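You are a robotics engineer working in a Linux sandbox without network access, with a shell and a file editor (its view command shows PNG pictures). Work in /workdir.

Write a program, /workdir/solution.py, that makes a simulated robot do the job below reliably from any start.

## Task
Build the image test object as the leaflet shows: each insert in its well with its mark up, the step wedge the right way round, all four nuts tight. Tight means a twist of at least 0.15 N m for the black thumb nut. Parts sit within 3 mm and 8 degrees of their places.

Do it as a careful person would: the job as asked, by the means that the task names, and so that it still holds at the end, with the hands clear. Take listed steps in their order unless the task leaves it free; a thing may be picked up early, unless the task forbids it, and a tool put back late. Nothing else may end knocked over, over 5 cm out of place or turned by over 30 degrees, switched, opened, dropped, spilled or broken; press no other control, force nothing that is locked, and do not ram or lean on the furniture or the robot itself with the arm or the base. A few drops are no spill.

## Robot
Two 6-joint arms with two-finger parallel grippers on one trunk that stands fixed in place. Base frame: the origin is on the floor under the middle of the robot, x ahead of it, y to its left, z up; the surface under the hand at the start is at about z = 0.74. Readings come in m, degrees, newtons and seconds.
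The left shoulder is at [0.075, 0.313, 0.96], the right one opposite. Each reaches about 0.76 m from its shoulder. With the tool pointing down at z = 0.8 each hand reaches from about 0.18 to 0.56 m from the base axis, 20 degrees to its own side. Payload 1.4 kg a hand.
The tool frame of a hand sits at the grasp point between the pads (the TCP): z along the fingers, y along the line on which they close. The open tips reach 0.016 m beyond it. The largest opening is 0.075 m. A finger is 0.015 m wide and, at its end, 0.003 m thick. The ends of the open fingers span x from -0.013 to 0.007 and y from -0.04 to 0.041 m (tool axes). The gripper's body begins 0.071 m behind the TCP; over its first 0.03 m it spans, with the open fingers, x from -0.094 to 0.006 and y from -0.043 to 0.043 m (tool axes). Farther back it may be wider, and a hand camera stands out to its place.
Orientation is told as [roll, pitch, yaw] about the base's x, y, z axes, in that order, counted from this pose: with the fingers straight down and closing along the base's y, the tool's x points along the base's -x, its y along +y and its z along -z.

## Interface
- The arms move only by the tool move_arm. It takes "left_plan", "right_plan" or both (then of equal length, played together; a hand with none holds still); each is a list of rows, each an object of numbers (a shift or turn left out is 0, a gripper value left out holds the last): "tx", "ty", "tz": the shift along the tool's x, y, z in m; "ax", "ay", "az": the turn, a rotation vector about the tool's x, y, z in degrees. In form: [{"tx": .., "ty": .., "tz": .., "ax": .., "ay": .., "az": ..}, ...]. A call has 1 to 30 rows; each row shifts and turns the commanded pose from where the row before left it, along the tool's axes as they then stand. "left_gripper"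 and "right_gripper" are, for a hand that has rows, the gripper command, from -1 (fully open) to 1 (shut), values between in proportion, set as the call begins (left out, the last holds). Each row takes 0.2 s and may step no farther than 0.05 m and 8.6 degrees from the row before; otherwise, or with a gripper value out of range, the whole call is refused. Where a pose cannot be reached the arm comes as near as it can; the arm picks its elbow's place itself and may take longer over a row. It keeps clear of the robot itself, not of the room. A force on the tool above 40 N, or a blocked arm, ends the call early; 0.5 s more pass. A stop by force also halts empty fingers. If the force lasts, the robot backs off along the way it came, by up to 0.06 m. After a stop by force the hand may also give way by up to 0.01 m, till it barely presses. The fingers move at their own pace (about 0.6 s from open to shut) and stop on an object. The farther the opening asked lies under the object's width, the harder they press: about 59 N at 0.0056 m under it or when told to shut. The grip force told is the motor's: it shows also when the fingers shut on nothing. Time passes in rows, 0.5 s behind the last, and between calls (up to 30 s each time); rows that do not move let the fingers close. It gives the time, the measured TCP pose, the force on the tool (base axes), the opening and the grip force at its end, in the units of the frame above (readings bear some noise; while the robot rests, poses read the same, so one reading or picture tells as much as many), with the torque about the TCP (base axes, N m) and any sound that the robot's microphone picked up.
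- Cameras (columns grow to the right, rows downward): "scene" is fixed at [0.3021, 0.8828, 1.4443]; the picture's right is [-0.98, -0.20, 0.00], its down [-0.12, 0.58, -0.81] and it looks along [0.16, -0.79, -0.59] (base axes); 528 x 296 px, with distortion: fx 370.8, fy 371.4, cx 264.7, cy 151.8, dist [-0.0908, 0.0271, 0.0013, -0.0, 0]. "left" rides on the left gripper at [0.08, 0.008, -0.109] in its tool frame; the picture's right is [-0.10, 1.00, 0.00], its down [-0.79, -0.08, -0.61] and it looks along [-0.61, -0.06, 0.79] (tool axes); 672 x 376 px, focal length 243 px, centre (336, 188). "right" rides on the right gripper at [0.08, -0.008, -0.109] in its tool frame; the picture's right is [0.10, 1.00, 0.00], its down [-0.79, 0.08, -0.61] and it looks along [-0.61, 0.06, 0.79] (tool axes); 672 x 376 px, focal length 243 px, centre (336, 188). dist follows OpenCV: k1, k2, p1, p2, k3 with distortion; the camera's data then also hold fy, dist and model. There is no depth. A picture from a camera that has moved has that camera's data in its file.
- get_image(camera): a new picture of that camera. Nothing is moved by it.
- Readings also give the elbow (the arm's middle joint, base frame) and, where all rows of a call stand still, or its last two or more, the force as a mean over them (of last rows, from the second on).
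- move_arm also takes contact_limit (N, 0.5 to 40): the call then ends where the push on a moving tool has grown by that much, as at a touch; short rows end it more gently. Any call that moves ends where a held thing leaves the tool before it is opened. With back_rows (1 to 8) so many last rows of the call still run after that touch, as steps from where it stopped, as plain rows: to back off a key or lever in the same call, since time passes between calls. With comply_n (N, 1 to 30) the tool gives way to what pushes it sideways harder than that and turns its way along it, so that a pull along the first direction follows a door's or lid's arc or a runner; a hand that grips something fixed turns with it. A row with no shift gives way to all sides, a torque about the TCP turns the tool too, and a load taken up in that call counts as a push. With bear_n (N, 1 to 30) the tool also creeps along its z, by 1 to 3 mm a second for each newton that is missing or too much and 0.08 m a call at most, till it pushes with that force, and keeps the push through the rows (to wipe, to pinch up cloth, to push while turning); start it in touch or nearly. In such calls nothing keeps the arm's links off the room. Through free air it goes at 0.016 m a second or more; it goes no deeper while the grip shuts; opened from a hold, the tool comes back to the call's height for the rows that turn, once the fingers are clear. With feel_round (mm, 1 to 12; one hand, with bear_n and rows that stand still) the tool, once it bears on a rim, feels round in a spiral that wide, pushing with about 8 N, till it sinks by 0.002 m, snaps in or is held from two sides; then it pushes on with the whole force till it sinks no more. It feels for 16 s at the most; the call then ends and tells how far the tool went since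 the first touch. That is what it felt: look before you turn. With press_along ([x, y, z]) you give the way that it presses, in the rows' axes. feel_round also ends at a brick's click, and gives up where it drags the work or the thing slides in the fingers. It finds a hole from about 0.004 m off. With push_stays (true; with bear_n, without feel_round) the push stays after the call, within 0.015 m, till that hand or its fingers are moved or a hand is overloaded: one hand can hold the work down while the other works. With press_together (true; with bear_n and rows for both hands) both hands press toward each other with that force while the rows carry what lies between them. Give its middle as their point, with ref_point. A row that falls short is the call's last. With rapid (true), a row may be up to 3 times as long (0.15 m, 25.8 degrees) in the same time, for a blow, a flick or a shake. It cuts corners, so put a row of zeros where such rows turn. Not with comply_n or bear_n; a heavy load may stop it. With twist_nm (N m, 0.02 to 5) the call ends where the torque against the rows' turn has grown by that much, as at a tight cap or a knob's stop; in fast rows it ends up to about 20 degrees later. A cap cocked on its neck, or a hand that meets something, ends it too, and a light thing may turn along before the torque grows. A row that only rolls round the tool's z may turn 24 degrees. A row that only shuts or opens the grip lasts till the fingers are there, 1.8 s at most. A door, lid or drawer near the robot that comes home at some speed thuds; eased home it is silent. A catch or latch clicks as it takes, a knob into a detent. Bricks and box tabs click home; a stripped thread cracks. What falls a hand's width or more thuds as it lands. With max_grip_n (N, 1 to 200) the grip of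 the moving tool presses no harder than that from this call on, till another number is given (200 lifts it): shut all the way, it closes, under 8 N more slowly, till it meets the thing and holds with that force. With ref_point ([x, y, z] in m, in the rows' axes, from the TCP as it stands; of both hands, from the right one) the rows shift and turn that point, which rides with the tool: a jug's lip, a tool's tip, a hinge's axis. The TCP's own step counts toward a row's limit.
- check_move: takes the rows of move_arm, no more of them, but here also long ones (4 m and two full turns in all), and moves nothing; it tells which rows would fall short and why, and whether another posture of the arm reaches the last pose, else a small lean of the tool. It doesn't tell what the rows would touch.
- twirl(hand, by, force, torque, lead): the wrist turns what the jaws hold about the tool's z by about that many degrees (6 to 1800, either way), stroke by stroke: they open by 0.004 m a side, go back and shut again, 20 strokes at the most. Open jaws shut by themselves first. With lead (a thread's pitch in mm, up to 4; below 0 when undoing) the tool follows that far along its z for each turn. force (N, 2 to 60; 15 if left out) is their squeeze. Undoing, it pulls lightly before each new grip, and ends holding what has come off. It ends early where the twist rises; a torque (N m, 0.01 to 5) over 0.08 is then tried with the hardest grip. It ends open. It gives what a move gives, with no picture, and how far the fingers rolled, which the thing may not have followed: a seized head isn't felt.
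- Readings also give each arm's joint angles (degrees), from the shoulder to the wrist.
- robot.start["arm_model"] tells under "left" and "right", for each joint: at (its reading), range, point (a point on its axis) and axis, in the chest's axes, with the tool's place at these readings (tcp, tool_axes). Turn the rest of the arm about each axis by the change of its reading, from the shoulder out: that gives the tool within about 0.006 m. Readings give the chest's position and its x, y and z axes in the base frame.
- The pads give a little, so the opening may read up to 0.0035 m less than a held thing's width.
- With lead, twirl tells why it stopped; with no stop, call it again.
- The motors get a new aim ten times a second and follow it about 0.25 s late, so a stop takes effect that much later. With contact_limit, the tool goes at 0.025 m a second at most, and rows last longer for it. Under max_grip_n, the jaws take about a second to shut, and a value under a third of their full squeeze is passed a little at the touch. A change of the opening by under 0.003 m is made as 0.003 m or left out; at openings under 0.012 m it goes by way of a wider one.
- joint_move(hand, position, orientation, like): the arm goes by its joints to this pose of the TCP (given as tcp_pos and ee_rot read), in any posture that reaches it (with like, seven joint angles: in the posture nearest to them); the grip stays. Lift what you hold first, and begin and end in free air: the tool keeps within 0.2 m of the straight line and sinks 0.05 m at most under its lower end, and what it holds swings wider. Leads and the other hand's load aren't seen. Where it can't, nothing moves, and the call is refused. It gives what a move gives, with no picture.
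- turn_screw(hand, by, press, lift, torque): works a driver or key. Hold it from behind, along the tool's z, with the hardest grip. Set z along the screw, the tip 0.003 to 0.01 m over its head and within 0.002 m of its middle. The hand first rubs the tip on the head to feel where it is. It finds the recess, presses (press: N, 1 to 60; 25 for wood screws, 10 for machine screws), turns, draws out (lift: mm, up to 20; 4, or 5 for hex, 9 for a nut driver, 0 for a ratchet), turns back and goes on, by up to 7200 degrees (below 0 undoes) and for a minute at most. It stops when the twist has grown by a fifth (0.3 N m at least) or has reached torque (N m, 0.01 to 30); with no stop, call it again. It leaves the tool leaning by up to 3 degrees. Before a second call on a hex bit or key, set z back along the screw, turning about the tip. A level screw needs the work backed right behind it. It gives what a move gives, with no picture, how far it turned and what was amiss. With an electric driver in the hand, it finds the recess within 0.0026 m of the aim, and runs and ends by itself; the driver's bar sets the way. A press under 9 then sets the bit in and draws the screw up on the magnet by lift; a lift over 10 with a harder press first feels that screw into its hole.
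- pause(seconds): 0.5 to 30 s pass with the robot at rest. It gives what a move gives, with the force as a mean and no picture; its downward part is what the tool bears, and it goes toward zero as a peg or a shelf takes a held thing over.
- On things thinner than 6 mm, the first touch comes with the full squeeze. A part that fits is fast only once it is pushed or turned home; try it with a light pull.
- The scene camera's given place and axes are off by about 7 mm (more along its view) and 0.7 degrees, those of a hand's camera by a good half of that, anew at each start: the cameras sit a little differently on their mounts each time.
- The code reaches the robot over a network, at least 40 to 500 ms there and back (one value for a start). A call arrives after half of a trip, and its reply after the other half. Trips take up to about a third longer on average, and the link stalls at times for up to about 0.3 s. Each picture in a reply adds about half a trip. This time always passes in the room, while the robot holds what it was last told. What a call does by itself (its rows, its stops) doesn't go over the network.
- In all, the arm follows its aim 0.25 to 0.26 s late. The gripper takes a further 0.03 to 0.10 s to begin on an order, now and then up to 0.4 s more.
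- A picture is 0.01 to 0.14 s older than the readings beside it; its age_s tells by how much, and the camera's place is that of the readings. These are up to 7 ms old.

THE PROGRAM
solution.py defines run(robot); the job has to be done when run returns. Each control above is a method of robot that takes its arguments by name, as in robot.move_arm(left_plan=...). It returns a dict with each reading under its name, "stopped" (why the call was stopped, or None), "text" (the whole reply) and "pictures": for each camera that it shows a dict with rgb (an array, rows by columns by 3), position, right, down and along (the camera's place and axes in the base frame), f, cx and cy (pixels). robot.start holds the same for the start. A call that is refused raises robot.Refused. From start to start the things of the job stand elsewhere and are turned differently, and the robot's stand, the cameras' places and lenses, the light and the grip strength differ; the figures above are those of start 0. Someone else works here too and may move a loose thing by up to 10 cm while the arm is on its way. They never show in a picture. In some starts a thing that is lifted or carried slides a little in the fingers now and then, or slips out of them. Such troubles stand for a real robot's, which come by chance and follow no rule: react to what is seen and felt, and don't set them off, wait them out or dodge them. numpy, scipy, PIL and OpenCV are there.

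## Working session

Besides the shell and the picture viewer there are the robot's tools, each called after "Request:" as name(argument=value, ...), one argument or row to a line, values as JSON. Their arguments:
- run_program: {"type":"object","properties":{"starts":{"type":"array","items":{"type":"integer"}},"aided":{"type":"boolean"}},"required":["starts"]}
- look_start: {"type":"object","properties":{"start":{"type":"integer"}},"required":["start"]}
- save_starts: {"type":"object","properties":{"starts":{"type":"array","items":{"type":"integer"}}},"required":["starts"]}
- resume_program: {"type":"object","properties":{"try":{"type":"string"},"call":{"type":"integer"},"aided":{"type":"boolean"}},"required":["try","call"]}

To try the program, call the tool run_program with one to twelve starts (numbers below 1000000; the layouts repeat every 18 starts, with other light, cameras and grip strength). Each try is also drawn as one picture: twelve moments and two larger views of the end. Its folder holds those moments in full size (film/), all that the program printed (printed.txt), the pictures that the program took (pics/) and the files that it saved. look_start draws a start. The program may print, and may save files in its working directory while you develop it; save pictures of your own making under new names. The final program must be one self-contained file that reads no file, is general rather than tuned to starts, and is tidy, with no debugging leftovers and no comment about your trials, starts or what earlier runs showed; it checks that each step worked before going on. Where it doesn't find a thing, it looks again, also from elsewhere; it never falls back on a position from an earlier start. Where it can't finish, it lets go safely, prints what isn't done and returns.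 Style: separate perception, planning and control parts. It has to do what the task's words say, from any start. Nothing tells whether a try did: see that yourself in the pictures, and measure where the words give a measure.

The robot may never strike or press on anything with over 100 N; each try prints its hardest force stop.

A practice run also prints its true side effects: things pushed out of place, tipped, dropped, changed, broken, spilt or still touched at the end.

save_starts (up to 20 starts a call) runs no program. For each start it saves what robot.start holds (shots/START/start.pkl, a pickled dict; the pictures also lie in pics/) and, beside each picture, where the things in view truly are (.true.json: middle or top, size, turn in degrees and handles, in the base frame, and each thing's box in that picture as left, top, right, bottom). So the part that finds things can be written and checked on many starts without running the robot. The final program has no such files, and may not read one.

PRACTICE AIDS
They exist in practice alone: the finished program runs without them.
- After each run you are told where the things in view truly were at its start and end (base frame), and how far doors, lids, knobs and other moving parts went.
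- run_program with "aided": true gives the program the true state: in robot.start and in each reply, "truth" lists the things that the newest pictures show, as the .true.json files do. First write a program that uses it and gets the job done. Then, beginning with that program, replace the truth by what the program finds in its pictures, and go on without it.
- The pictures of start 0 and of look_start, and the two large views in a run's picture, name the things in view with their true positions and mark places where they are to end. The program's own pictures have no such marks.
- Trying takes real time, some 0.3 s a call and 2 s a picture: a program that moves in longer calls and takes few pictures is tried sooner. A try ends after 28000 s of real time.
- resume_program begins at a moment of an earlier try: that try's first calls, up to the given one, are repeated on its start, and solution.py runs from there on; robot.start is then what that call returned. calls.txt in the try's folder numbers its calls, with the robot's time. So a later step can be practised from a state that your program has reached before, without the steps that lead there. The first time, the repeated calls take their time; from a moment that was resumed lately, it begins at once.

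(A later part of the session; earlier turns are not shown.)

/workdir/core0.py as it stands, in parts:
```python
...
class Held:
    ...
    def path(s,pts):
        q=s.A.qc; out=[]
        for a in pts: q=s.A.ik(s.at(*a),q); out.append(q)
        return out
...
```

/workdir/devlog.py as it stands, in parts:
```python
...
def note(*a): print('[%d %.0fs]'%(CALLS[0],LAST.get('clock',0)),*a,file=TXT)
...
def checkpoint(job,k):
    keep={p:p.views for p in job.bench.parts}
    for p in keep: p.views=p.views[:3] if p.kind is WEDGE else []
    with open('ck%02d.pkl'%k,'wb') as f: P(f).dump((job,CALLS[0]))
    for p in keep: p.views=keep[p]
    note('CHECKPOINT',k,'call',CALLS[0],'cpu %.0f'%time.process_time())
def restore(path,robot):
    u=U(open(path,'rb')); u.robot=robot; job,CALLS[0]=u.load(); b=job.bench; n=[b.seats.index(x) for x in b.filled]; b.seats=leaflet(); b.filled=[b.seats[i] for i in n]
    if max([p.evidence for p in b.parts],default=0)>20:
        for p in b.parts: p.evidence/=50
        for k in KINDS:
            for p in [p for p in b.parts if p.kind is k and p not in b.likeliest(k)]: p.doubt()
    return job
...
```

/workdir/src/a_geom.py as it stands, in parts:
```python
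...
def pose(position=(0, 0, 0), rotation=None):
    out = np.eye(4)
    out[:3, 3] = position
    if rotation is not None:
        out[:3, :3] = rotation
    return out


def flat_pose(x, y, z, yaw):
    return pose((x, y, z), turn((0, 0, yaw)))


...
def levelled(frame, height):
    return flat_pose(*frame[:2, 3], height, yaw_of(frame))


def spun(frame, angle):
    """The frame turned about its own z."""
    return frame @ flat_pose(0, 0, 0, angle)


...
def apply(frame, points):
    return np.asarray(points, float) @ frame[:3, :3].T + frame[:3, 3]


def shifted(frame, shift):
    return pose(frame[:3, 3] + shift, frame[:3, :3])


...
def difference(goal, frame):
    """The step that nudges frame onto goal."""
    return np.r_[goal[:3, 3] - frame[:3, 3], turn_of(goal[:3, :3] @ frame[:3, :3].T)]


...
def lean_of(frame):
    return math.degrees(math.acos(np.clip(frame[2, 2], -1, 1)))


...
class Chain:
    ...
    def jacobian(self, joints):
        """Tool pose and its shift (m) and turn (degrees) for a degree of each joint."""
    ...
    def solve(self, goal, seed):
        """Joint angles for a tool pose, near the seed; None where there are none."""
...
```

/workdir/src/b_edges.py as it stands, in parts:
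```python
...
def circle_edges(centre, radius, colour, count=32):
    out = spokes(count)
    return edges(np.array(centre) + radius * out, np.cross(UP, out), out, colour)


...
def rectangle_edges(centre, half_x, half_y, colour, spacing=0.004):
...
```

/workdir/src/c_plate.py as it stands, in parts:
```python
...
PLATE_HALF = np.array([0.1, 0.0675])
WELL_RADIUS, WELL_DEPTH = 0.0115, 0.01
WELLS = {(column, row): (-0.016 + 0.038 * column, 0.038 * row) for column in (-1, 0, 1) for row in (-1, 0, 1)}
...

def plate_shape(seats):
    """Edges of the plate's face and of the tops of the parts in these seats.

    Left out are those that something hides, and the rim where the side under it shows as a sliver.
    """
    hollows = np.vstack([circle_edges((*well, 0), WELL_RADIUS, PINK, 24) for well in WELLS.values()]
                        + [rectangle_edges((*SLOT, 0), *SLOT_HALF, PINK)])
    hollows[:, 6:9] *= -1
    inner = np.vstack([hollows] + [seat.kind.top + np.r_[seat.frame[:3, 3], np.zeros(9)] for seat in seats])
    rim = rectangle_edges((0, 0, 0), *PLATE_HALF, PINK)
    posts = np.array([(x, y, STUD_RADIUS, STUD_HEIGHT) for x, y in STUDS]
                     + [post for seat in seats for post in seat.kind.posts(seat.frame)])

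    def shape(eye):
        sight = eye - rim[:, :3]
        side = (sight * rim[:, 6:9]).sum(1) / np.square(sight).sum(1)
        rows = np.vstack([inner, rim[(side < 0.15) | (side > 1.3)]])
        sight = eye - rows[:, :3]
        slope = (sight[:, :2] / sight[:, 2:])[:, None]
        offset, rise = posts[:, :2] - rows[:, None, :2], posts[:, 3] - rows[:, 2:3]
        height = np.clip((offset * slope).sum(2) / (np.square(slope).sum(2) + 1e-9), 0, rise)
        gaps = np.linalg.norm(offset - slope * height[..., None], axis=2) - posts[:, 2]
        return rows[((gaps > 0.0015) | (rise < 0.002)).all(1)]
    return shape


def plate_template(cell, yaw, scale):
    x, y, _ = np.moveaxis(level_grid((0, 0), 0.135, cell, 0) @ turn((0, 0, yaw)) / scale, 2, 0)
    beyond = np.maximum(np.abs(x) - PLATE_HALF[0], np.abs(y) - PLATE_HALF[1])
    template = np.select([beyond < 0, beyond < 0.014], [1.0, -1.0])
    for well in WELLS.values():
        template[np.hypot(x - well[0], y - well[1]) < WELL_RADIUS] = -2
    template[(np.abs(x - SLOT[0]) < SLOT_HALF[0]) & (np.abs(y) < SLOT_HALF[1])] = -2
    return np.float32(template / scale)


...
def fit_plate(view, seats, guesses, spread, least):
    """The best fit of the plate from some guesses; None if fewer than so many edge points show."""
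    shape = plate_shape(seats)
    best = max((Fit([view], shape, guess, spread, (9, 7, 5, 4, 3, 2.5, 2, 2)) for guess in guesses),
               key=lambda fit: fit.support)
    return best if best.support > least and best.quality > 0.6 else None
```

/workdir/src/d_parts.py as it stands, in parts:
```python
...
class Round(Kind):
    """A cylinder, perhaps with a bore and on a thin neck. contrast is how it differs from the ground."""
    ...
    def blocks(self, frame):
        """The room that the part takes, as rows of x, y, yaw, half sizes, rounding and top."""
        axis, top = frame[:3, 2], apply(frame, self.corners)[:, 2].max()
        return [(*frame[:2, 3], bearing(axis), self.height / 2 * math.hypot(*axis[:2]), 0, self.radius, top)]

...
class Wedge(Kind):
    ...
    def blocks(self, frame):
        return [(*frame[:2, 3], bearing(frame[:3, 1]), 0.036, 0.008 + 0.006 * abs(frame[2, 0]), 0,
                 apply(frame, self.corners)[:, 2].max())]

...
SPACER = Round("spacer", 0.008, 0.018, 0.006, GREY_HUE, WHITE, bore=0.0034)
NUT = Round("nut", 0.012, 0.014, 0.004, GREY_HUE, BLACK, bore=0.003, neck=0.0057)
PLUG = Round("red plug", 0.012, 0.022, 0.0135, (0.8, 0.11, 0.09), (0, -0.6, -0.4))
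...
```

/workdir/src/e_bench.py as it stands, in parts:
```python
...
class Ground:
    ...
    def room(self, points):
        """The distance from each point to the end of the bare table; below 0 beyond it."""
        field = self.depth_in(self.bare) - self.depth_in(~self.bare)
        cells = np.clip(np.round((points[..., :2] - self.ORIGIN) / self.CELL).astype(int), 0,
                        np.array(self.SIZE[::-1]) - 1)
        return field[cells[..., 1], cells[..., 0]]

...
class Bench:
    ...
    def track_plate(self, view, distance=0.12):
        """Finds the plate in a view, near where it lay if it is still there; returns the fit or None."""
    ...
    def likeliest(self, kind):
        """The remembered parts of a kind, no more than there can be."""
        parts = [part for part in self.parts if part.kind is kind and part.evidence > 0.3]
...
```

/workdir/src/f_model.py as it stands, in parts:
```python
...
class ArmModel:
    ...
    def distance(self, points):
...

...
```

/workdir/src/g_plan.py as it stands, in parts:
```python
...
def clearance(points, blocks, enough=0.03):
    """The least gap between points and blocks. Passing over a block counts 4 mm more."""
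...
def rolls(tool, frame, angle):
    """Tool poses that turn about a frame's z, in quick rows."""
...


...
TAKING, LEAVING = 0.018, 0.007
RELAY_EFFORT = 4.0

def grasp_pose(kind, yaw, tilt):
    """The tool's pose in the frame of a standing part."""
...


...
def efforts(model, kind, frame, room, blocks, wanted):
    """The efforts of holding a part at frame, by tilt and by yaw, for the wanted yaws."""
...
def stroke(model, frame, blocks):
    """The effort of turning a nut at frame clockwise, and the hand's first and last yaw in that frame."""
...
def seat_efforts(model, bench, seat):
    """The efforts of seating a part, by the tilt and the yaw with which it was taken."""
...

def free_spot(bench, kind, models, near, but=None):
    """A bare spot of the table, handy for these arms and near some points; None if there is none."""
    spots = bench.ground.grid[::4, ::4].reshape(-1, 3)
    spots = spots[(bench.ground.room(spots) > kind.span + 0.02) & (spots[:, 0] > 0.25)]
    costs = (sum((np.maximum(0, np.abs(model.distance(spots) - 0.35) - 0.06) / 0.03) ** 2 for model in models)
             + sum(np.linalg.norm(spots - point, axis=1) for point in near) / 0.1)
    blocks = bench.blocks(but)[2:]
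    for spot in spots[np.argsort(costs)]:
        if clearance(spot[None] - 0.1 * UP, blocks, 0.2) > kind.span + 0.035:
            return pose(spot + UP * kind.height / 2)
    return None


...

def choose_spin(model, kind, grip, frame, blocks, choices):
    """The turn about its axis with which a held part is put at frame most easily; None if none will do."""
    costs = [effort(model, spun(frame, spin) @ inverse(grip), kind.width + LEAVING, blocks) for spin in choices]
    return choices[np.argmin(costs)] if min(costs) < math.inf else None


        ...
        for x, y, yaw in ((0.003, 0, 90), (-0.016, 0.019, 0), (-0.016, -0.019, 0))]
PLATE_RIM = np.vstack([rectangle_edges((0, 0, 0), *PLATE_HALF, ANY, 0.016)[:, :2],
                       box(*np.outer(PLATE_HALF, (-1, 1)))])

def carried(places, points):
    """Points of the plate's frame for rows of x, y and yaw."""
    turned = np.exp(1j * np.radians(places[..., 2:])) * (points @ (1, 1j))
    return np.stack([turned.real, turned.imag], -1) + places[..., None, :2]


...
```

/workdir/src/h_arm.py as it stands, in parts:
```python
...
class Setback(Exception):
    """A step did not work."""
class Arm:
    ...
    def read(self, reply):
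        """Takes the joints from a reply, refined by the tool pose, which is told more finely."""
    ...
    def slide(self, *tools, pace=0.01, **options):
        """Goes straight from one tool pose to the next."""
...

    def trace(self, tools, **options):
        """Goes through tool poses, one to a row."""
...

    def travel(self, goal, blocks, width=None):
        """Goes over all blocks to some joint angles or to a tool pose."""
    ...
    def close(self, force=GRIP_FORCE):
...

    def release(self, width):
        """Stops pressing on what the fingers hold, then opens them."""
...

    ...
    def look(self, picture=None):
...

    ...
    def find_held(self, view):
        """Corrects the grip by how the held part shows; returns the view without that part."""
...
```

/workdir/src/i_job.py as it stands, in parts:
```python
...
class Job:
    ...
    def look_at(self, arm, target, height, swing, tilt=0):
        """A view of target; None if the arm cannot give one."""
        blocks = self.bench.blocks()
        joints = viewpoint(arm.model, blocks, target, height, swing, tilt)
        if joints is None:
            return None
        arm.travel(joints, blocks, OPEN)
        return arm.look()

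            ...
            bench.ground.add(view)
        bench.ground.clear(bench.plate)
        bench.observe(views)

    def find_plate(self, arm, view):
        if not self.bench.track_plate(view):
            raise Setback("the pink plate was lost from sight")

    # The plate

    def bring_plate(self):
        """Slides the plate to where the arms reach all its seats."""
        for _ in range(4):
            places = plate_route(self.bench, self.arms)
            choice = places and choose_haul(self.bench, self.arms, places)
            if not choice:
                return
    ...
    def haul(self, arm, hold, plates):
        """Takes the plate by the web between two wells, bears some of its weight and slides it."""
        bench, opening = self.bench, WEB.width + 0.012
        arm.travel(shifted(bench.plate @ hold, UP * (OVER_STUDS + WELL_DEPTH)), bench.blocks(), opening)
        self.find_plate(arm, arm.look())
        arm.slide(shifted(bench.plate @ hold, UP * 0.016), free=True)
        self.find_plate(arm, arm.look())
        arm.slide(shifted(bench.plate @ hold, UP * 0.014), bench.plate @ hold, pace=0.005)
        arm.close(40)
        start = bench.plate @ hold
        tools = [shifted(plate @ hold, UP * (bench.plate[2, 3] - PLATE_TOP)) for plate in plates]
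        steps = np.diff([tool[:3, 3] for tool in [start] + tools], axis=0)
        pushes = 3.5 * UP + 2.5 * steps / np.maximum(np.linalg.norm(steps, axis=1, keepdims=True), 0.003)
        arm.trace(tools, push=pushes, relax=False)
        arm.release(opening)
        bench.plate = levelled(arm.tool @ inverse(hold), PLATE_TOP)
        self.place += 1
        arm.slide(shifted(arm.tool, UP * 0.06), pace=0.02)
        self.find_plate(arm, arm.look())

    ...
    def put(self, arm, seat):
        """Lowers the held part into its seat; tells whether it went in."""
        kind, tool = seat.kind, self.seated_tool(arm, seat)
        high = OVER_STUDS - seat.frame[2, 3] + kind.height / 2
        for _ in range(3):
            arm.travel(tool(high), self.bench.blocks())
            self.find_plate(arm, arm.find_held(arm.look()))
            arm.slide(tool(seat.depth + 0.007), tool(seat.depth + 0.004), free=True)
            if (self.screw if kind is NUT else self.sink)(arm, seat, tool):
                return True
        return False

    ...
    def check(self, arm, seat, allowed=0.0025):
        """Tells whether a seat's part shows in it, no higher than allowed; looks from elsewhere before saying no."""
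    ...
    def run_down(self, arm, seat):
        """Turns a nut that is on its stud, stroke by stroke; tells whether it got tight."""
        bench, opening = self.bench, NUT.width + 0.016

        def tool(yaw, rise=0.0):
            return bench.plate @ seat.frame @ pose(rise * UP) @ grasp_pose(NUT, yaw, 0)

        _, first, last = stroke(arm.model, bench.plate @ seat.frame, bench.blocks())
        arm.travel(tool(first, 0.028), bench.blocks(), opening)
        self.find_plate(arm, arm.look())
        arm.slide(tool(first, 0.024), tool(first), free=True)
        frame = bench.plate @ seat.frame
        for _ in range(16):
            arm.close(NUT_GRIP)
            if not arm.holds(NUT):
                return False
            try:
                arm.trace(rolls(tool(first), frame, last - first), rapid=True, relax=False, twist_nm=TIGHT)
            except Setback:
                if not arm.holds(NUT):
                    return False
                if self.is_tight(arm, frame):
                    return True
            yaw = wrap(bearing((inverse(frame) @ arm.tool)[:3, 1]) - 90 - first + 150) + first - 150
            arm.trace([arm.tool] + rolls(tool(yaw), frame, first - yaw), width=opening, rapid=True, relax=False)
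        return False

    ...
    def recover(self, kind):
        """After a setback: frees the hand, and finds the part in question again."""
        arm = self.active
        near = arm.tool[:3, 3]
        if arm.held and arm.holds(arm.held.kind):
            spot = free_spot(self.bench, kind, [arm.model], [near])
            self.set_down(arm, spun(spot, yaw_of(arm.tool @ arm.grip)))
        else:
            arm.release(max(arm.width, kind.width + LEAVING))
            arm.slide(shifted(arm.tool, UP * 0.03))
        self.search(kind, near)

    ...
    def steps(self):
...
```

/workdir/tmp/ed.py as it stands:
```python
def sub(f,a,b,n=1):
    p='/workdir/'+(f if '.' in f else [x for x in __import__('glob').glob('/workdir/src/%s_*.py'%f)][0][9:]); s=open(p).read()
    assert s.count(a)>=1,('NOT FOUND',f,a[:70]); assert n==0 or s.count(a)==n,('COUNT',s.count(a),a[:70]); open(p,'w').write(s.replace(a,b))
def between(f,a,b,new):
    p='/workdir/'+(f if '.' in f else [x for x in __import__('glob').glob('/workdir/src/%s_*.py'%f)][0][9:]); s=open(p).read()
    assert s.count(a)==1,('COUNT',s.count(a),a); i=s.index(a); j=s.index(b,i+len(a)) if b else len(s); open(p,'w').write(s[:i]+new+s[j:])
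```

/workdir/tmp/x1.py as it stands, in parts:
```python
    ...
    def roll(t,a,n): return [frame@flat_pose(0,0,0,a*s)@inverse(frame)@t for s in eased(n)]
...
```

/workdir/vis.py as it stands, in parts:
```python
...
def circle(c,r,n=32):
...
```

View /workdir/tmp/m.png

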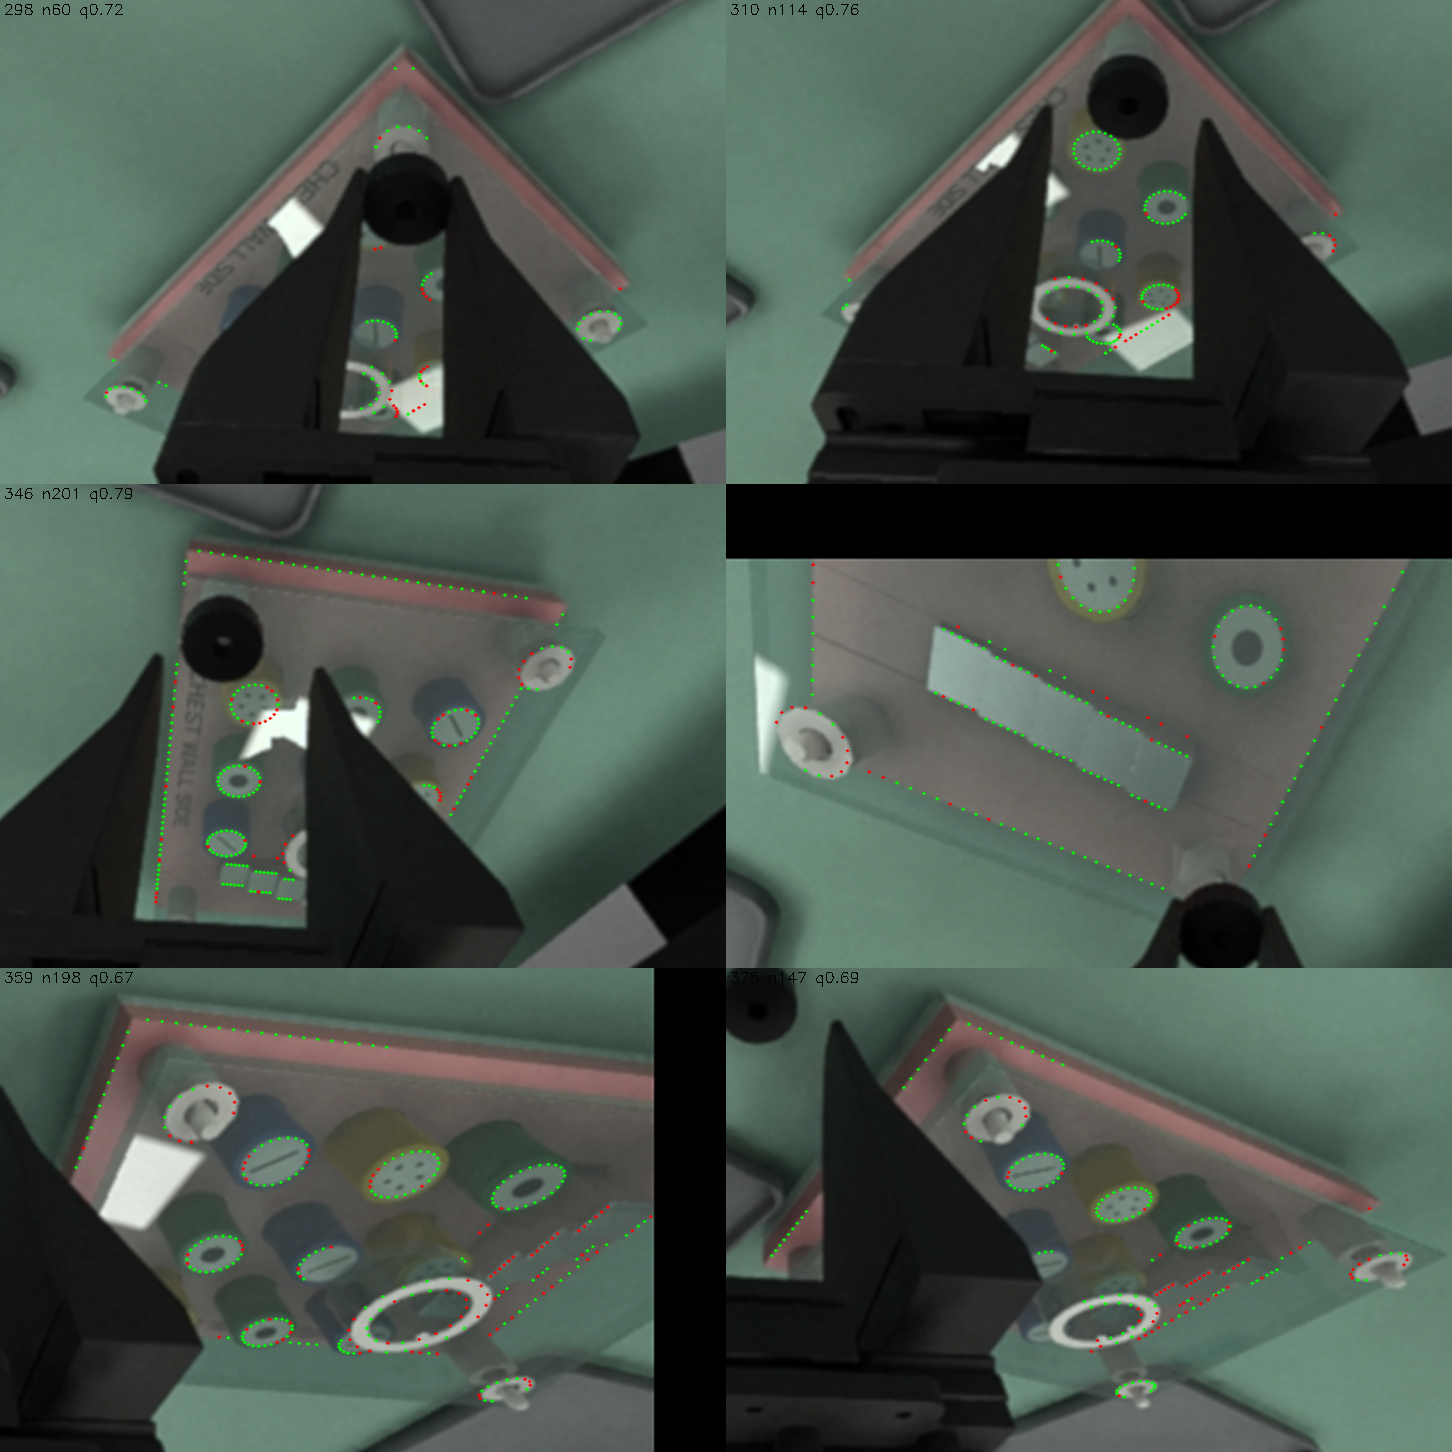

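```bash
cd /workdir && cat > tmp/e2.py <<'E'
import sys; sys.path.insert(0,'/workdir/tmp')
from ed import *
between('c','def plate_shape(seats):','def plate_template','''def plate_shape(seats):
    """Edges of the plate's face and of the tops of the parts in these seats, where nothing hides them."""
    hollows = np.vstack([circle_edges((*well, 0), WELL_RADIUS, PINK, 24) for well in WELLS.values()]
                        + [rectangle_edges((*SLOT, 0), *SLOT_HALF, PINK)])
    hollows[:, 6:9] *= -1
    rows = np.vstack([hollows, rectangle_edges((0, 0, 0), *PLATE_HALF, PINK)]
                     + [seat.kind.top + np.r_[seat.frame[:3, 3], np.zeros(9)] for seat in seats])
    posts = np.array([(x, y, STUD_RADIUS, STUD_HEIGHT) for x, y in STUDS]
                     + [post for seat in seats for post in seat.kind.posts(seat.frame)])
    offset, rise = posts[:, :2] - rows[:, None, :2], posts[:, 3] - rows[:, 2:3]

    def shape(eye):
        sight = eye - rows[:, :3]
        slope = (sight[:, :2] / sight[:, 2:])[:, None]
        height = np.clip((offset * slope).sum(2) / (np.square(slope).sum(2) + 1e-9), 0, rise)
        gaps = np.linalg.norm(offset - slope * height[..., None], axis=2) - posts[:, 2]
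        return rows[((gaps > 0.0015) | (rise < 0.002)).all(1)]
    return shape


''')
sub('c','best.quality > 0.6 else','best.quality > 0.55 else')
between('i','    def find_plate(self, arm, view):','    # The plate','''    def find_plate(self, arm):
        """Finds the plate from where the hand is, or else from elsewhere; tells whether it lies as it did."""
        bench, before, joints = self.bench, self.bench.plate, arm.joints
        if not bench.track_plate(arm.find_held(arm.look()) if arm.held else arm.look()):
            views = (self.look_at(arm, before[:3, 3], 0.22, swing) for swing in (0, 50, -50))
            if not any(view and bench.track_plate(view) for view in views):
                raise Setback("the pink plate was lost from sight")
            arm.travel(joints, bench.blocks())
        return np.abs(apply(before, PLATE_CORNERS) - apply(bench.plate, PLATE_CORNERS)).max() < 0.01

    def approach(self, arm, goal, width=None):
        """Goes to the tool pose that goal gives over the plate, and follows the plate if it has moved."""
        for _ in range(3):
            arm.travel(goal(), self.bench.blocks(), width)
            if self.find_plate(arm):
                return
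        raise Setback("the pink plate does not lie still")

''')
sub('c','WELL_RADIUS, WELL_DEPTH =','PLATE_CORNERS = box(*np.outer(PLATE_HALF, (-1, 1)), (0,))\nWELL_RADIUS, WELL_DEPTH =')
between('g','PLATE_RIM = ','def carried','''PLATE_RIM = np.vstack([rectangle_edges((0, 0, 0), *PLATE_HALF, ANY, 0.016)[:, :2], PLATE_CORNERS[:, :2]])


''')
sub('i','''        arm.travel(joints, blocks, OPEN)
        return arm.look()''','''        arm.travel(joints, blocks, None if arm.held else OPEN)
        return arm.find_held(arm.look()) if arm.held else arm.look()''')
sub('i','''        arm.travel(shifted(bench.plate @ hold, UP * (OVER_STUDS + WELL_DEPTH)), bench.blocks(), opening)
        self.find_plate(arm, arm.look())
        arm.slide(shifted(bench.plate @ hold, UP * 0.016), free=True)
        self.find_plate(arm, arm.look())
''','''        self.approach(arm, lambda: shifted(bench.plate @ hold, UP * (OVER_STUDS + WELL_DEPTH)), opening)
        arm.slide(shifted(bench.plate @ hold, UP * 0.016), free=True)
        self.find_plate(arm)
''')
sub('i','''pace=0.02)
        self.find_plate(arm, arm.look())''','''pace=0.02)
        self.find_plate(arm)''')
sub('i','''            arm.travel(tool(high), self.bench.blocks())
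            self.find_plate(arm, arm.find_held(arm.look()))
''','''            self.approach(arm, lambda: tool(high))
''')
sub('i','''        arm.travel(tool(first, 0.028), bench.blocks(), opening)
        self.find_plate(arm, arm.look())
''','''        self.approach(arm, lambda: tool(first, 0.028), opening)
''')
sub('d','NUT = Round("nut", 0.012, 0.014, 0.004,','NUT = Round("nut", 0.0121, 0.014, 0.005,')
E
python3 tmp/e2.py && ./r n2 025 298 310 346 352 359 375 && cat > tmp/x2.py <<'E'
b=job.bench
seat=b.seats[15]; arm=job.active
if job.run_down(arm,seat):
    frame=b.plate@seat.frame
    for a in (2,3,4,5,6,7):
        goal=rolls(arm.tool,frame,-a)[-1]; t0=arm.tool; arm.trace([goal]*3,relax=False); note('BRUTE',a,'went %.1f'%difference(t0,arm.tool)[5],'lag %.1f'%difference(arm.tool,goal)[5],np.array(arm.reply[arm.hand+'_wrist_torque'])*100,arm.reply[arm.hand+'_contact_force'],arm.width,[l for l in arm.reply['text'].splitlines() if not l.startswith(('left','right','clock','chest'))])
arm.release(.04); arm.slide(shifted(arm.tool,.04*UP)); job.check(arm,seat)
for k,step in list(enumerate(job.steps()))[19:]:
    step(); checkpoint(job,k+1)
E
grep CHECK runs/025*/dev.txt; head -c 600 runs/025*/calls.txt; echo '{"run":"025","ck":19,"script":"x2"}' > tmp/cfg.json
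```

```text
298 [ 0.64 -0.84 -1.2   0.08 -0.31 -0.12] [0.15 0.12 0.18 0.11 0.19 0.07]
310 [-0.65 -0.19 -2.14  0.09  0.03 -0.17] [0.14 0.12 0.2  0.17 0.15 0.07]
346 [ 1.29 -0.77 -1.87 -0.47  0.3   0.3 ] [0.1  0.13 0.16 0.09 0.12 0.07]
352 [-1.59  3.25  0.21  0.36  0.46  0.15] [0.07 0.07 0.27 0.16 0.13 0.07]
359 [-0.66  0.01 -2.89 -0.41  0.06 -0.16] [0.07 0.17 0.11 0.06 0.08 0.05]
375 [-2.26  2.28 -3.08 -0.42  0.02  0.14] [0.08 0.27 0.18 0.07 0.12 0.06]
[307 632s] CHECKPOINT 18 call 307 cpu 1
[346 726s] CHECKPOINT 19 call 346 cpu 3
1 0.8 s joint_move
2 1.7 s joint_move
3 4.0 s move_arm
4 6.3 s move_arm
5 6.4 s get_image
6 6.7 s get_image
7 9.4 s move_arm
8 9.6 s get_image
9 12.0 s move_arm
10 12.2 s get_image
11 14.9 s move_arm
12 15.1 s get_image
13 18.0 s move_arm
14 18.1 s get_image
15 21.1 s move_arm
16 21.3 s get_image
17 24.1 s move_arm
18 24.3 s get_image
19 27.1 s move_arm
20 27.2 s get_image
21 29.8 s move_arm
22 30.1 s get_image
23 33.1 s move_arm
24 33.3 s get_image
25 37.3 s move_arm
26 41.8 s move_arm
27 41.9 s get_image
28 42.2 s get_image
29 44.8 s move_arm
30 45.0 s get_image
31 47.4 s move_arm
32 47.6 s 
```

Request:
resume_program(
  try="025_start0",
  call=346,
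  aided=true,
)

```text
start 0: the program ran to its end; ended at 1165 s after 227 calls; force stops 0; side effects: none; picture: runs/026_start0/film.png
truly, at the start (base frame, m): pink insert plate middle [0.534, 0.039, 0.766], turned 111.0 degrees; blue fibre insert middle [0.545, 0.29, 0.758], turned -90.0 degrees; yellow speck insert middle [0.649, 0.356, 0.758], turned -90.0 degrees; green mass insert middle [0.597, 0.224, 0.758], turned -90.0 degrees; green mass insert middle [0.649, 0.29, 0.758], turned -90.0 degrees; blue fibre insert middle [0.597, 0.356, 0.758], turned -90.0 degrees; yellow speck insert middle [0.545, 0.224, 0.758], turned -90.0 degrees; yellow speck insert middle [0.597, 0.29, 0.758], turned -90.0 degrees; green mass insert middle [0.545, 0.356, 0.758], turned -90.0 degrees; blue fibre insert middle [0.649, 0.224, 0.758], turned -90.0 degrees; step wedge middle [0.441, 0.254, 0.758], turned 0.0 degrees; clear cover plate middle [0.545, -0.176, 0.753], turned 0.0 degrees; red contrast plug middle [0.282, -0.231, 0.751], turned 0.0 degrees; white spacer middle [0.493, 0.356, 0.753], turned -90.0 degrees; white spacer middle [0.493, 0.29, 0.753], turned -90.0 degrees; white spacer middle [0.493, 0.224, 0.753], turned -90.0 degrees
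truly, at the end (base frame, m): pink insert plate middle [0.35, -0.003, 0.766], turned 97.0 degrees; blue fibre insert middle [0.32, -0.062, 0.764], turned 94.0 degrees; yellow speck insert middle [0.395, -0.052, 0.764], turned -118.0 degrees; green mass insert middle [0.39, -0.015, 0.764], turned -174.0 degrees; yellow speck insert middle [0.315, -0.024, 0.764], turned -119.0 degrees; green mass insert middle [0.357, -0.058, 0.764], turned 112.0 degrees; blue fibre insert middle [0.353, -0.019, 0.764], turned -85.0 degrees; step wedge middle [0.343, 0.055, 0.764], turned 97.0 degrees; clear cover plate middle [0.35, -0.003, 0.788], turned 97.0 degrees; red contrast plug middle [0.282, -0.231, 0.751], turned 0.0 degrees; white spacer middle [0.393, 0.088, 0.77], turned -136.0 degrees; white spacer middle [0.287, 0.075, 0.77], turned -154.0 degrees; white spacer middle [0.307, -0.095, 0.77], turned 169.0 degrees; black thumb nut middle [0.649, -0.284, 0.751], turned -90.0 degrees; black thumb nut middle [0.307, -0.095, 0.791], turned 123.0 degrees; black thumb nut middle [0.286, 0.075, 0.791], turned -57.0 degrees
Trying again: the nut is out of reach.
Trying again: the nut is out of reach.
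Trying again: the nut is out of reach.
Trying again: the nut is out of reach.
Trying again: the nut is out of reach.
Trying again: the nut is out of reach.
Trying again: the nut is out of reach.
Trying again: the nut is out of reach.
FAILED Setback('the nut could not be put in')
```

```bash
cd /workdir && ./lg 026 "BRUTE|plate f|plate c|confirm|held|grasp|PRINT|TIGHT|THREAD|CONTACT|height|CHECK|search|SOUND" 170 | head -60; ./lg 026 "tour " | tail -3
```

```text
== /workdir/runs/026_start0/dev.txt
[348 730s] plate find_plate<approach n173 q0.78 d[0.1 0.7 0.8 1.8 -0.3 -0.1] err[-8.4 16.4 -1.1 1.1 -0.1 0.8]
[352 736s] TIGHT True [-0.01, -0.06, 0.27] strokes 1
[353 737s] BRUTE 2 went 0.4 lag 1.6 [-4. 11. 20.] [-1.5, -1.3, 1.7] 0.0224 []
[354 739s] BRUTE 3 went 1.0 lag 2.0 [-15. 16. 25.] [-1.2, -1.0, 0.5] 0.0224 []
[355 740s] BRUTE 4 went 2.0 lag 2.0 [-11. 17. 26.] [-0.3, -2.2, 0.0] 0.0227 []
[356 741s] BRUTE 5 went 3.1 lag 1.9 [-15. 18. 24.] [-0.7, -2.9, -0.1] 0.0227 []
[357 742s] BRUTE 6 went 4.4 lag 1.6 [-11. 11. 21.] [-0.6, -1.4, 2.0] 0.023 []
[358 744s] BRUTE 7 went 5.5 lag 1.5 [-12. 5. 19.] [-2.1, -1.0, 1.8] 0.023 []
[362 748s] plate check n195 q0.80 d[-0.7 -0.3 -0.6 -1.6 -0.2 -0.2] err[-9.1 16.2 -1.7 -0.5 -0.3 0.6]
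[362 748s] height -0.6 q0.82 c1.00 s1.00 true 
[362 748s] grasp nut [53.8 -27.2 75.4] ('R', 0, False)
[364 752s] confirm nut True d [6.2 7.5 -0.8 -0. -0.1 0.] err None
[368 763s] held q0.60 c0.98 s0.52 d [0.6 -0.2 -1.5 -0. -1. 0.]
[368 763s] plate find_plate<approach n135 q0.78 d[-0.5 1.3 2.2 0.6 0.9 0.] err[-9.6 17.4 0.5 0.1 0.6 0.6]
[370 768s] CONTACT nut 0.9
[374 779s] THREADED True
[377 783s] CHECKPOINT 20 call 377 cpu 2
[379 789s] plate find_plate<approach n140 q0.81 d[-0.8 1.1 -1. 0.5 -0.2 0.3] err[-9.4 17.5 -0.5 0.7 0.4 0.9]
[420 881s] TIGHT True [0.04, -0.06, 0.2] strokes 14
[424 885s] plate check<tighten n153 q0.78 d[0.4 0.5 0.8 -0.3 0.1 -0.7] err[-10. 17. 0.3 0.4 0.5 0.2]
[424 885s] height 0.1 q0.79 c0.97 s1.00 true [-0.2 -0.4 0. -0.]
[424 885s] CHECKPOINT 21 call 424 cpu 2
[424 885s] grasp nut [59. -27.1 75.3] ('R', 0, False)
[426 890s] confirm nut True d [8.4 9.3 3.6 0. -0. -0.] err [1.6 22.7 5.6]
[426 890s] grasp nut [59.9 -26.1 75.7] ('R', 0, False)
[428 894s] confirm nut True d [-0.7 0.6 0.7 -0. -0. -0.] err [0.9 23.4 6.3]
[432 902s] held q0.88 c0.98 s0.53 d [1.1 -0. -1.7 -0. 0.3 0.]
[432 902s] plate find_plate<approach n293 q0.72 d[-0.6 0.2 -1.4 -0.4 -0.4 0.2] err[-10.6 17.2 -1.1 -0. 0.1 0.4]
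[434 907s] CONTACT nut 2.6
[438 919s] THREADED True
[441 923s] CHECKPOINT 22 call 441 cpu 3
[444 932s] plate find_plate<approach n273 q0.69 d[1.6 -1.5 0.2 -0.1 -0.6 -0.2] err[-9.1 16.7 -0.9 -0.1 -0.5 0.2]
[479 1018s] TIGHT False [-0.02, -0.02, 0.22] strokes 24
[487 1030s] TIGHT False [-0.03, 0.15, 0.34] strokes 25
[495 1040s] TIGHT False [0.0, 0.05, 0.22] strokes 26
[503 1050s] TIGHT False [0.18, -0.17, 0.34] strokes 27
[509 1058s] TIGHT True [-0.1, -0.03, 0.3] strokes 28
[513 1062s] plate check<tighten n269 q0.72 d[-5.7 3.2 0.5 0.2 -0.1 -3.4] err[-9.8 17.9 -0.4 0.1 -0.6 0.8]
[513 1062s] height 0.7 q0.88 c0.97 s1.00 true 
[513 1062s] CHECKPOINT 23 call 513 cpu 4
[513 1062s] grasp nut [64.2 -27. 75.3] None
[513 1062s] PRINT Trying again: the nut is out of reach.
[526 1091s] searched nut [(array([40.5, -30.5, 75.2]), 90, np.float64(0.4))]
[526 1091s] grasp nut [40.5 -30.5 75.2] None
[526 1091s] PRINT Trying again: the nut is out of reach.
[531 1098s] searched nut [(array([48.6, -30.7, 75.5]), 90, np.float64(0.5))]
[531 1098s] grasp nut [48.6 -30.7 75.5] None
[531 1098s] PRINT Trying again: the nut is out of reach.
[536 1104s] searched nut [(array([51. , -30.6, 75.5]), 90, np.float64(0.4))]
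[536 1104s] grasp nut [51. -30.6 75.5] None
[536 1104s] PRINT Trying again: the nut is out of reach.
[541 1111s] searched nut [(array([46.1, -30.5, 75.6]), 90, np.float64(0.5))]
[541 1111s] grasp nut [46.1 -30.5 75.6] None
[541 1111s] PRINT Trying again: the nut is out of reach.
[546 1118s] searched nut [(array([54.8, -30.5, 75.6]), 90, np.float64(0.6))]
[546 1118s] grasp nut [54.8 -30.5 75.6] None
[546 1118s] PRINT Trying again: the nut is out of reach.
[563 1151s] searched nut [(array([63.9, -26.9, 75.1]), 0, np.float64(0.5))]
[563 1151s] grasp nut [63.9 -26.9 75.1] None
== /workdir/runs/026_start0/dev.txt
```

View /workdir/runs/026_start0/film.png

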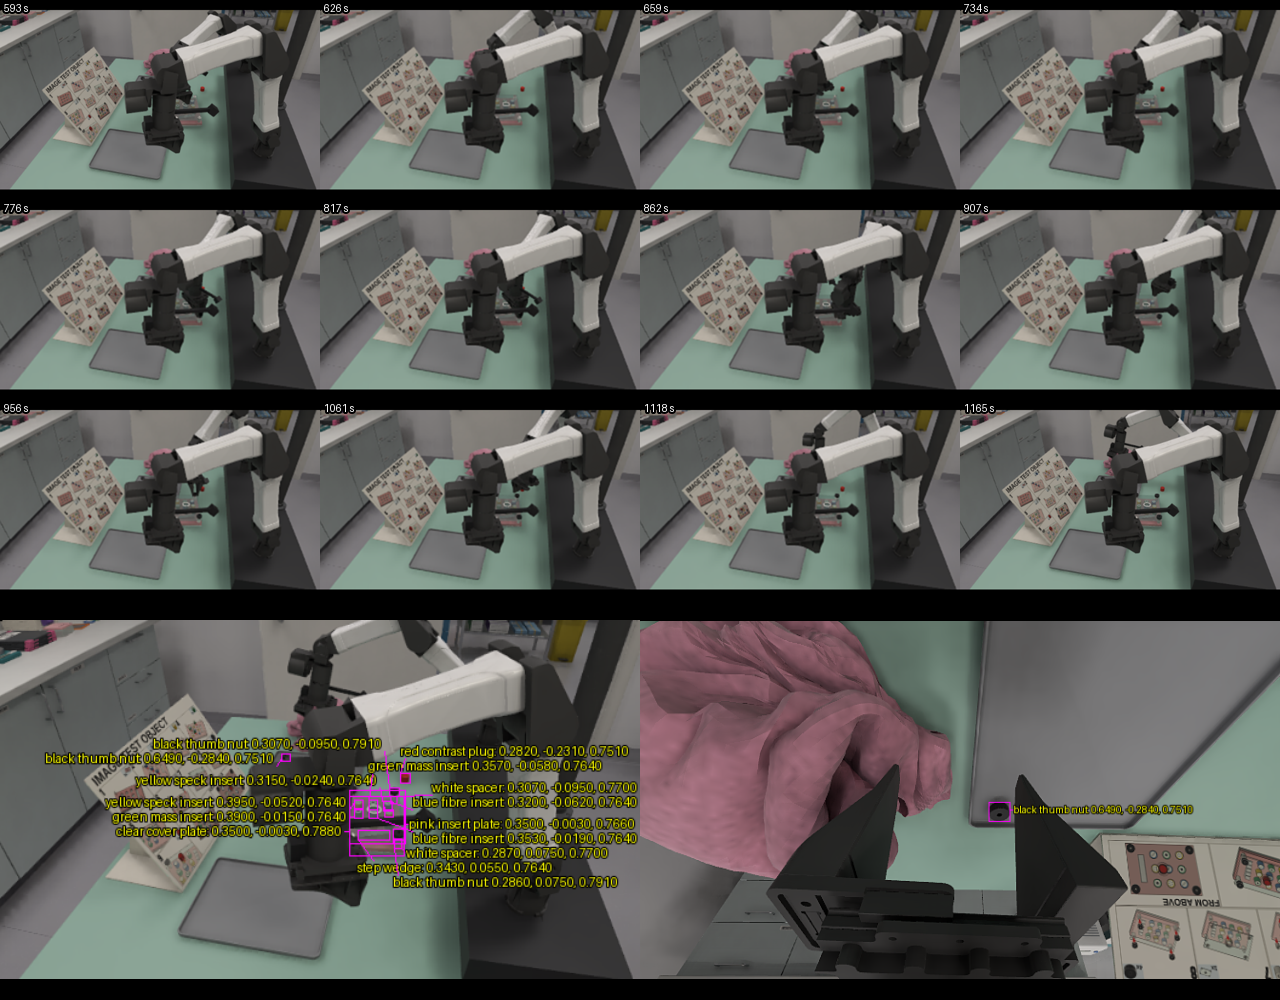

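```bash
cd /workdir && cat > tmp/ck.py <<'E'
import sys,os,glob; sys.path[:0]=['/workdir','/workdir/src']; os.chdir('/tmp')
from devlog import *
os.chdir('/workdir')
def ck(run,n): return restore(glob.glob('/workdir/runs/%s*/ck%02d.pkl'%(run,n))[0],None)
def gmap(b,extra=None,name='tmp/m.png'):
    g=b.ground; im=np.zeros(g.SIZE+(3,),'u1'); im[g.seen]=(60,60,160); im[g.tray]=(150,150,150); im[g.bare]=(80,170,80)
    im=cv2.resize(im,None,fx=4,fy=4,interpolation=0); px=lambda p:tuple(int(v) for v in (np.array(p[:2])-g.ORIGIN)/g.CELL*4)
    for x,y,yaw,hx,hy,r,top in b.blocks()[2:]:
        if hx: cv2.polylines(im,[np.array([px(p) for p in apply(flat_pose(x,y,0,yaw),[(hx,hy,0),(-hx,hy,0),(-hx,-hy,0),(hx,-hy,0)])])],True,(255,255,255))
        else: cv2.circle(im,px((x,y)),int(r*1000),(0,int(min(255,(top-TABLE)*2500)),255))
    cv2.imwrite(name,np.ascontiguousarray(im.transpose(1,0,2)[::-1,::-1]))
E
cat > tmp/n3.py <<'E'
exec(open('/workdir/tmp/ck.py').read())
job=ck('026',23); b=job.bench; part=b.likeliest(NUT)[0]; seat=b.seats[18]
for m in job.arms:
    print(m.side,stroke(m,levelled(b.plate,PLATE_TOP)@seat.frame,b.blocks()))
    print(efforts(m,NUT,part.pose,TAKING,b.blocks(part),YAWS>=0).min(1), efforts(m,NUT,part.pose,TAKING,b.blocks(part)[:2],YAWS>=0).min(1))
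    for m2 in job.arms: print(free_spot(b,NUT,(m,m2),(part.pose[:3,3],b.plate[:3,3]),part)[:3,3]*100)
gmap(b)
E
./r n3
```

```text
-1 (inf, np.float64(61.8592206900795), np.float64(49.8592206900795))
[inf inf inf 1.1 2. ] [inf inf inf 1.1 2. ]
[ 36.8 -14.4  74.7]
[ 25.6 -14.4  74.7]
1 (np.float64(0.2291356613684874), np.float64(-20.709408208192883), np.float64(-236.70940820819288))
[inf inf inf inf inf] [inf inf inf inf inf]
[ 25.6 -14.4  74.7]
[44.8 14.4 74.7]
```

View /workdir/tmp/m.png

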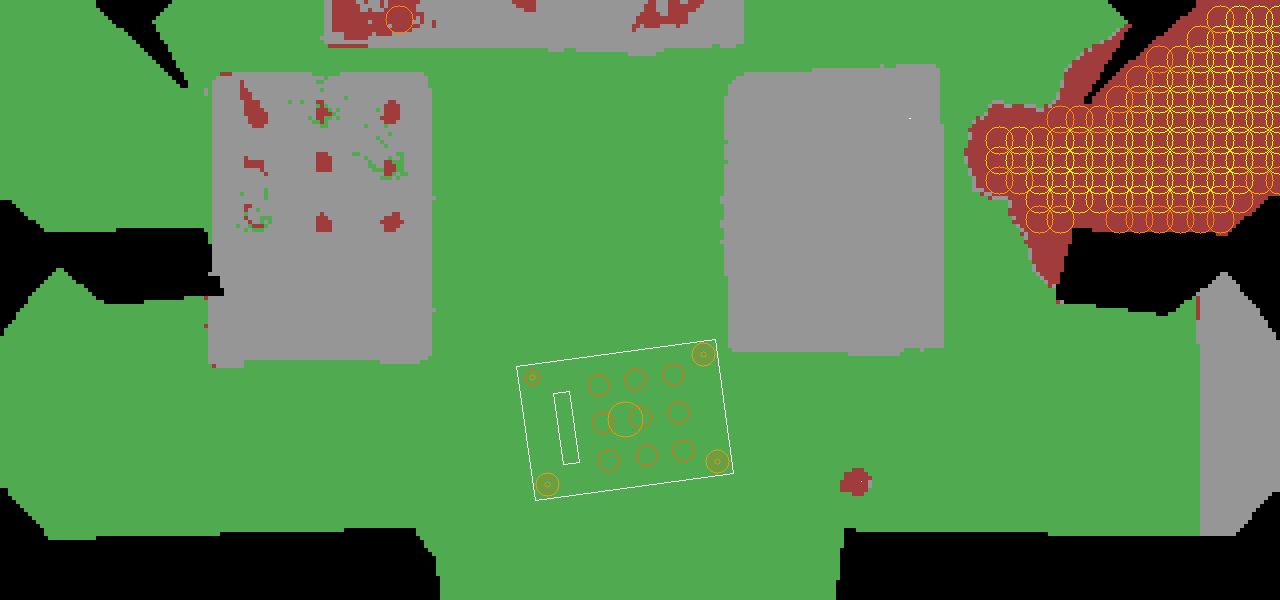

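```bash
cd /workdir && cat > tmp/e3.py <<'E'
import sys; sys.path.insert(0,'/workdir/tmp')
from ed import *
between('g','def free_spot(bench','def choose_spin','''def free_spots(bench, kind, hands, near, but=None):
    """Bare spots of the table, well apart: first those near some points and handy for (arm, tilt) pairs."""
    spots = bench.ground.grid[::4, ::4].reshape(-1, 3)
    spots = spots[(bench.ground.room(spots) > kind.span + 0.018) & (spots[:, 0] > 0.25)]
    costs = sum(np.linalg.norm(spots - point, axis=1) for point in near) / 0.1
    for model, tilt in hands:
        costs += (np.maximum(0, np.abs(model.distance(spots) - 0.35 - 0.004 * tilt) - 0.06) / 0.03) ** 2
        costs += (np.maximum(0, 0.29 + 0.002 * tilt - spots[:, 0]) / 0.03) ** 2
    blocks, given = bench.blocks(but)[2:], []
    for spot in spots[np.argsort(costs)]:
        if (all(np.linalg.norm(spot - other) > 0.05 for other in given)
                and clearance(spot[None] - 0.1 * UP, blocks, 0.2) > kind.span + 0.03):
            given.append(spot)
            yield pose(spot + UP * kind.height / 2)


def choose_grasp(bench, models, part, seat):
    """The arm and the grasp with which to take a part, and the pose at which to set it down and
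    take it anew, if it does not go straight to its seat. None if there is no way."""
    kind, blocks = part.kind, bench.blocks(part)
    takes = {model: efforts(model, kind, part.pose, TAKING, blocks, kind.takes(YAWS)) for model in models}
    leaves = {model: seat_efforts(model, bench, seat) for model in models}
    options = [(takes[model] + leaves[model], model, None) for model in models]
    for giver, taker in itertools.product(models, repeat=2):
        least = takes[giver].min() + min(leaves[taker].min(), DETOUR_EFFORT) + RELAY_EFFORT
        hands = [(model, TILTS[table.min(1).argmin()]) for model, table in ((giver, takes[giver]), (taker, leaves[taker]))]
        for spot in itertools.islice(free_spots(bench, kind, hands, (part.pose[:3, 3], bench.plate[:3, 3]), part), 5):
            if least + 1 >= min(option[0].min() for option in options):
                break
            tables = {model: efforts(model, kind, spot, TAKING, blocks, YAWS >= 0) for model in {giver, taker}}
            for shift, yaw in enumerate(YAWS):
                there = {model: np.roll(table, -shift, 1) for model, table in tables.items()}
                onward = min((there[taker] + leaves[taker]).min(), DETOUR_EFFORT) + RELAY_EFFORT
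                options.append((takes[giver] + there[giver] + onward, giver, spun(spot, yaw)))
    table, model, spot = min(options, key=lambda option: option[0].min())
    row, column = np.unravel_index(table.argmin(), table.shape)
    return (model, grasp_pose(kind, YAWS[column], TILTS[row]), spot) if table.min() < math.inf else None


''')
sub('g','RELAY_EFFORT = 4.0','RELAY_EFFORT, DETOUR_EFFORT = 4.0, 25.0')
sub('i','spot = free_spot(self.bench, kind, [arm.model], [near])','spot = next(free_spots(self.bench, kind, [(arm.model, 180 - lean_of(arm.tool))], [near]))')
E
python3 tmp/e3.py; cat > tmp/n3.py <<'E'
exec(open('/workdir/tmp/ck.py').read())
job=ck('026',23); b=job.bench; part=b.likeliest(NUT)[0]; seat=b.seats[18]
for i in range(3):
    t=time.time(); m,g,spot=choose_grasp(b,job.arms,part,seat); print(m.side,180-lean_of(g),spot is not None and spot[:3,3]*100,time.time()-t)
    if spot is None: break
    part.pose=spot
E
./r n3; cat > tmp/x3.py <<'E'
b=job.bench; seat=b.seats[15]; arm=job.active; H=arm.hand
def tr(what):
    out=[]
    for cam in ('scene',H):
        T=robot.get_image(camera=cam)['truth']; c=(b.plate@seat.frame)[:3,3]
        out+=['%s %.1f z%.2f'%(t['name'][:5],t['yaw'],t['centre'][2]*1e3) for t in T if 'pink' in t['name'] or 'nut' in t['name'] and np.linalg.norm(t['centre']-c)<.04]
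    note('EXP',what,out)
def tool(yaw,rise=0.): return b.plate@seat.frame@pose(rise*UP)@grasp_pose(NUT,yaw,0)
_,first,last=stroke(arm.model,b.plate@seat.frame,b.blocks()); mid=(first+last)/2
for force,angles in ((25,(2.4,)*5),(59,(1,1.5,2,2.4,2.4,2.4,3,3)),(59,(-1,-1.5,-2,-2.4,-2.4,-3,-3,-3,-3,-3))):
    job.approach(arm,lambda:tool(mid,.028),.04); tr('before'); arm.slide(tool(mid,.024),tool(mid),free=True); arm.close(force); frame=b.plate@seat.frame
    for a in angles:
        t0=arm.tool; goal=rolls(t0,frame,-a)[-1]; arm.trace([goal]*2,relax=False)
        qc=arm.model.chain.solve(arm.command,arm.joints); J=arm.model.chain.jacobian(arm.joints)[1]; r=arm.reply
        tau=np.degrees(J[:3].T@r[H+'_contact_force'])+J[3:].T@r[H+'_wrist_torque']
        note('EXP',force,a,'went %.1f'%difference(t0,arm.tool)[5],'lag %.1f'%difference(arm.tool,goal)[5],'dq',(qc-arm.joints)[3:],'tau',tau[3:]*100,'Mz',r[H+'_wrist_torque'][2],'w',arm.width,r[H+'_gripper_force'])
    arm.release(.04); arm.slide(shifted(arm.tool,.04*UP)); tr('after')
E
echo '{"run":"025","ck":19,"script":"x3"}' > tmp/cfg.json
```

```text
-1 30.0 [30.4 17.6 74.7] 1.7597646713256836
1 8.537736562175269e-07 False 0.3713185787200928
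```

Request:
resume_program(
  try="025_start0",
  call=346,
  aided=true,
)

```text
start 0: the program ran to its end; ended at 787 s after 56 calls; force stops 0; side effects: none; picture: runs/027_start0/film.png
truly, at the start (base frame, m): pink insert plate middle [0.534, 0.039, 0.766], turned 111.0 degrees; blue fibre insert middle [0.545, 0.29, 0.758], turned -90.0 degrees; yellow speck insert middle [0.649, 0.356, 0.758], turned -90.0 degrees; green mass insert middle [0.597, 0.224, 0.758], turned -90.0 degrees; green mass insert middle [0.649, 0.29, 0.758], turned -90.0 degrees; blue fibre insert middle [0.597, 0.356, 0.758], turned -90.0 degrees; yellow speck insert middle [0.545, 0.224, 0.758], turned -90.0 degrees; yellow speck insert middle [0.597, 0.29, 0.758], turned -90.0 degrees; green mass insert middle [0.545, 0.356, 0.758], turned -90.0 degrees; blue fibre insert middle [0.649, 0.224, 0.758], turned -90.0 degrees; step wedge middle [0.441, 0.254, 0.758], turned 0.0 degrees; clear cover plate middle [0.545, -0.176, 0.753], turned 0.0 degrees; red contrast plug middle [0.282, -0.231, 0.751], turned 0.0 degrees; white spacer middle [0.493, 0.356, 0.753], turned -90.0 degrees; white spacer middle [0.493, 0.29, 0.753], turned -90.0 degrees; white spacer middle [0.493, 0.224, 0.753], turned -90.0 degrees
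truly, at the end (base frame, m): pink insert plate middle [0.356, -0.006, 0.766], turned 101.0 degrees; blue fibre insert middle [0.329, -0.067, 0.764], turned 99.0 degrees; yellow speck insert middle [0.404, -0.051, 0.764], turned -114.0 degrees; green mass insert middle [0.314, 0.008, 0.764], turned -168.0 degrees; green mass insert middle [0.396, -0.014, 0.764], turned -168.0 degrees; blue fibre insert middle [0.388, 0.023, 0.764], turned -78.0 degrees; yellow speck insert middle [0.322, -0.028, 0.764], turned -114.0 degrees; yellow speck insert middle [0.351, 0.015, 0.764], turned 174.0 degrees; green mass insert middle [0.366, -0.059, 0.764], turned 119.0 degrees; blue fibre insert middle [0.359, -0.021, 0.764], turned -79.0 degrees; step wedge middle [0.344, 0.052, 0.764], turned 101.0 degrees; clear cover plate middle [0.355, -0.006, 0.788], turned 101.0 degrees; red contrast plug middle [0.282, -0.231, 0.751], turned 0.0 degrees; white spacer middle [0.391, 0.088, 0.77], turned -132.0 degrees; white spacer middle [0.286, 0.068, 0.77], turned -150.0 degrees; white spacer middle [0.425, -0.08, 0.77], turned 140.0 degrees
```

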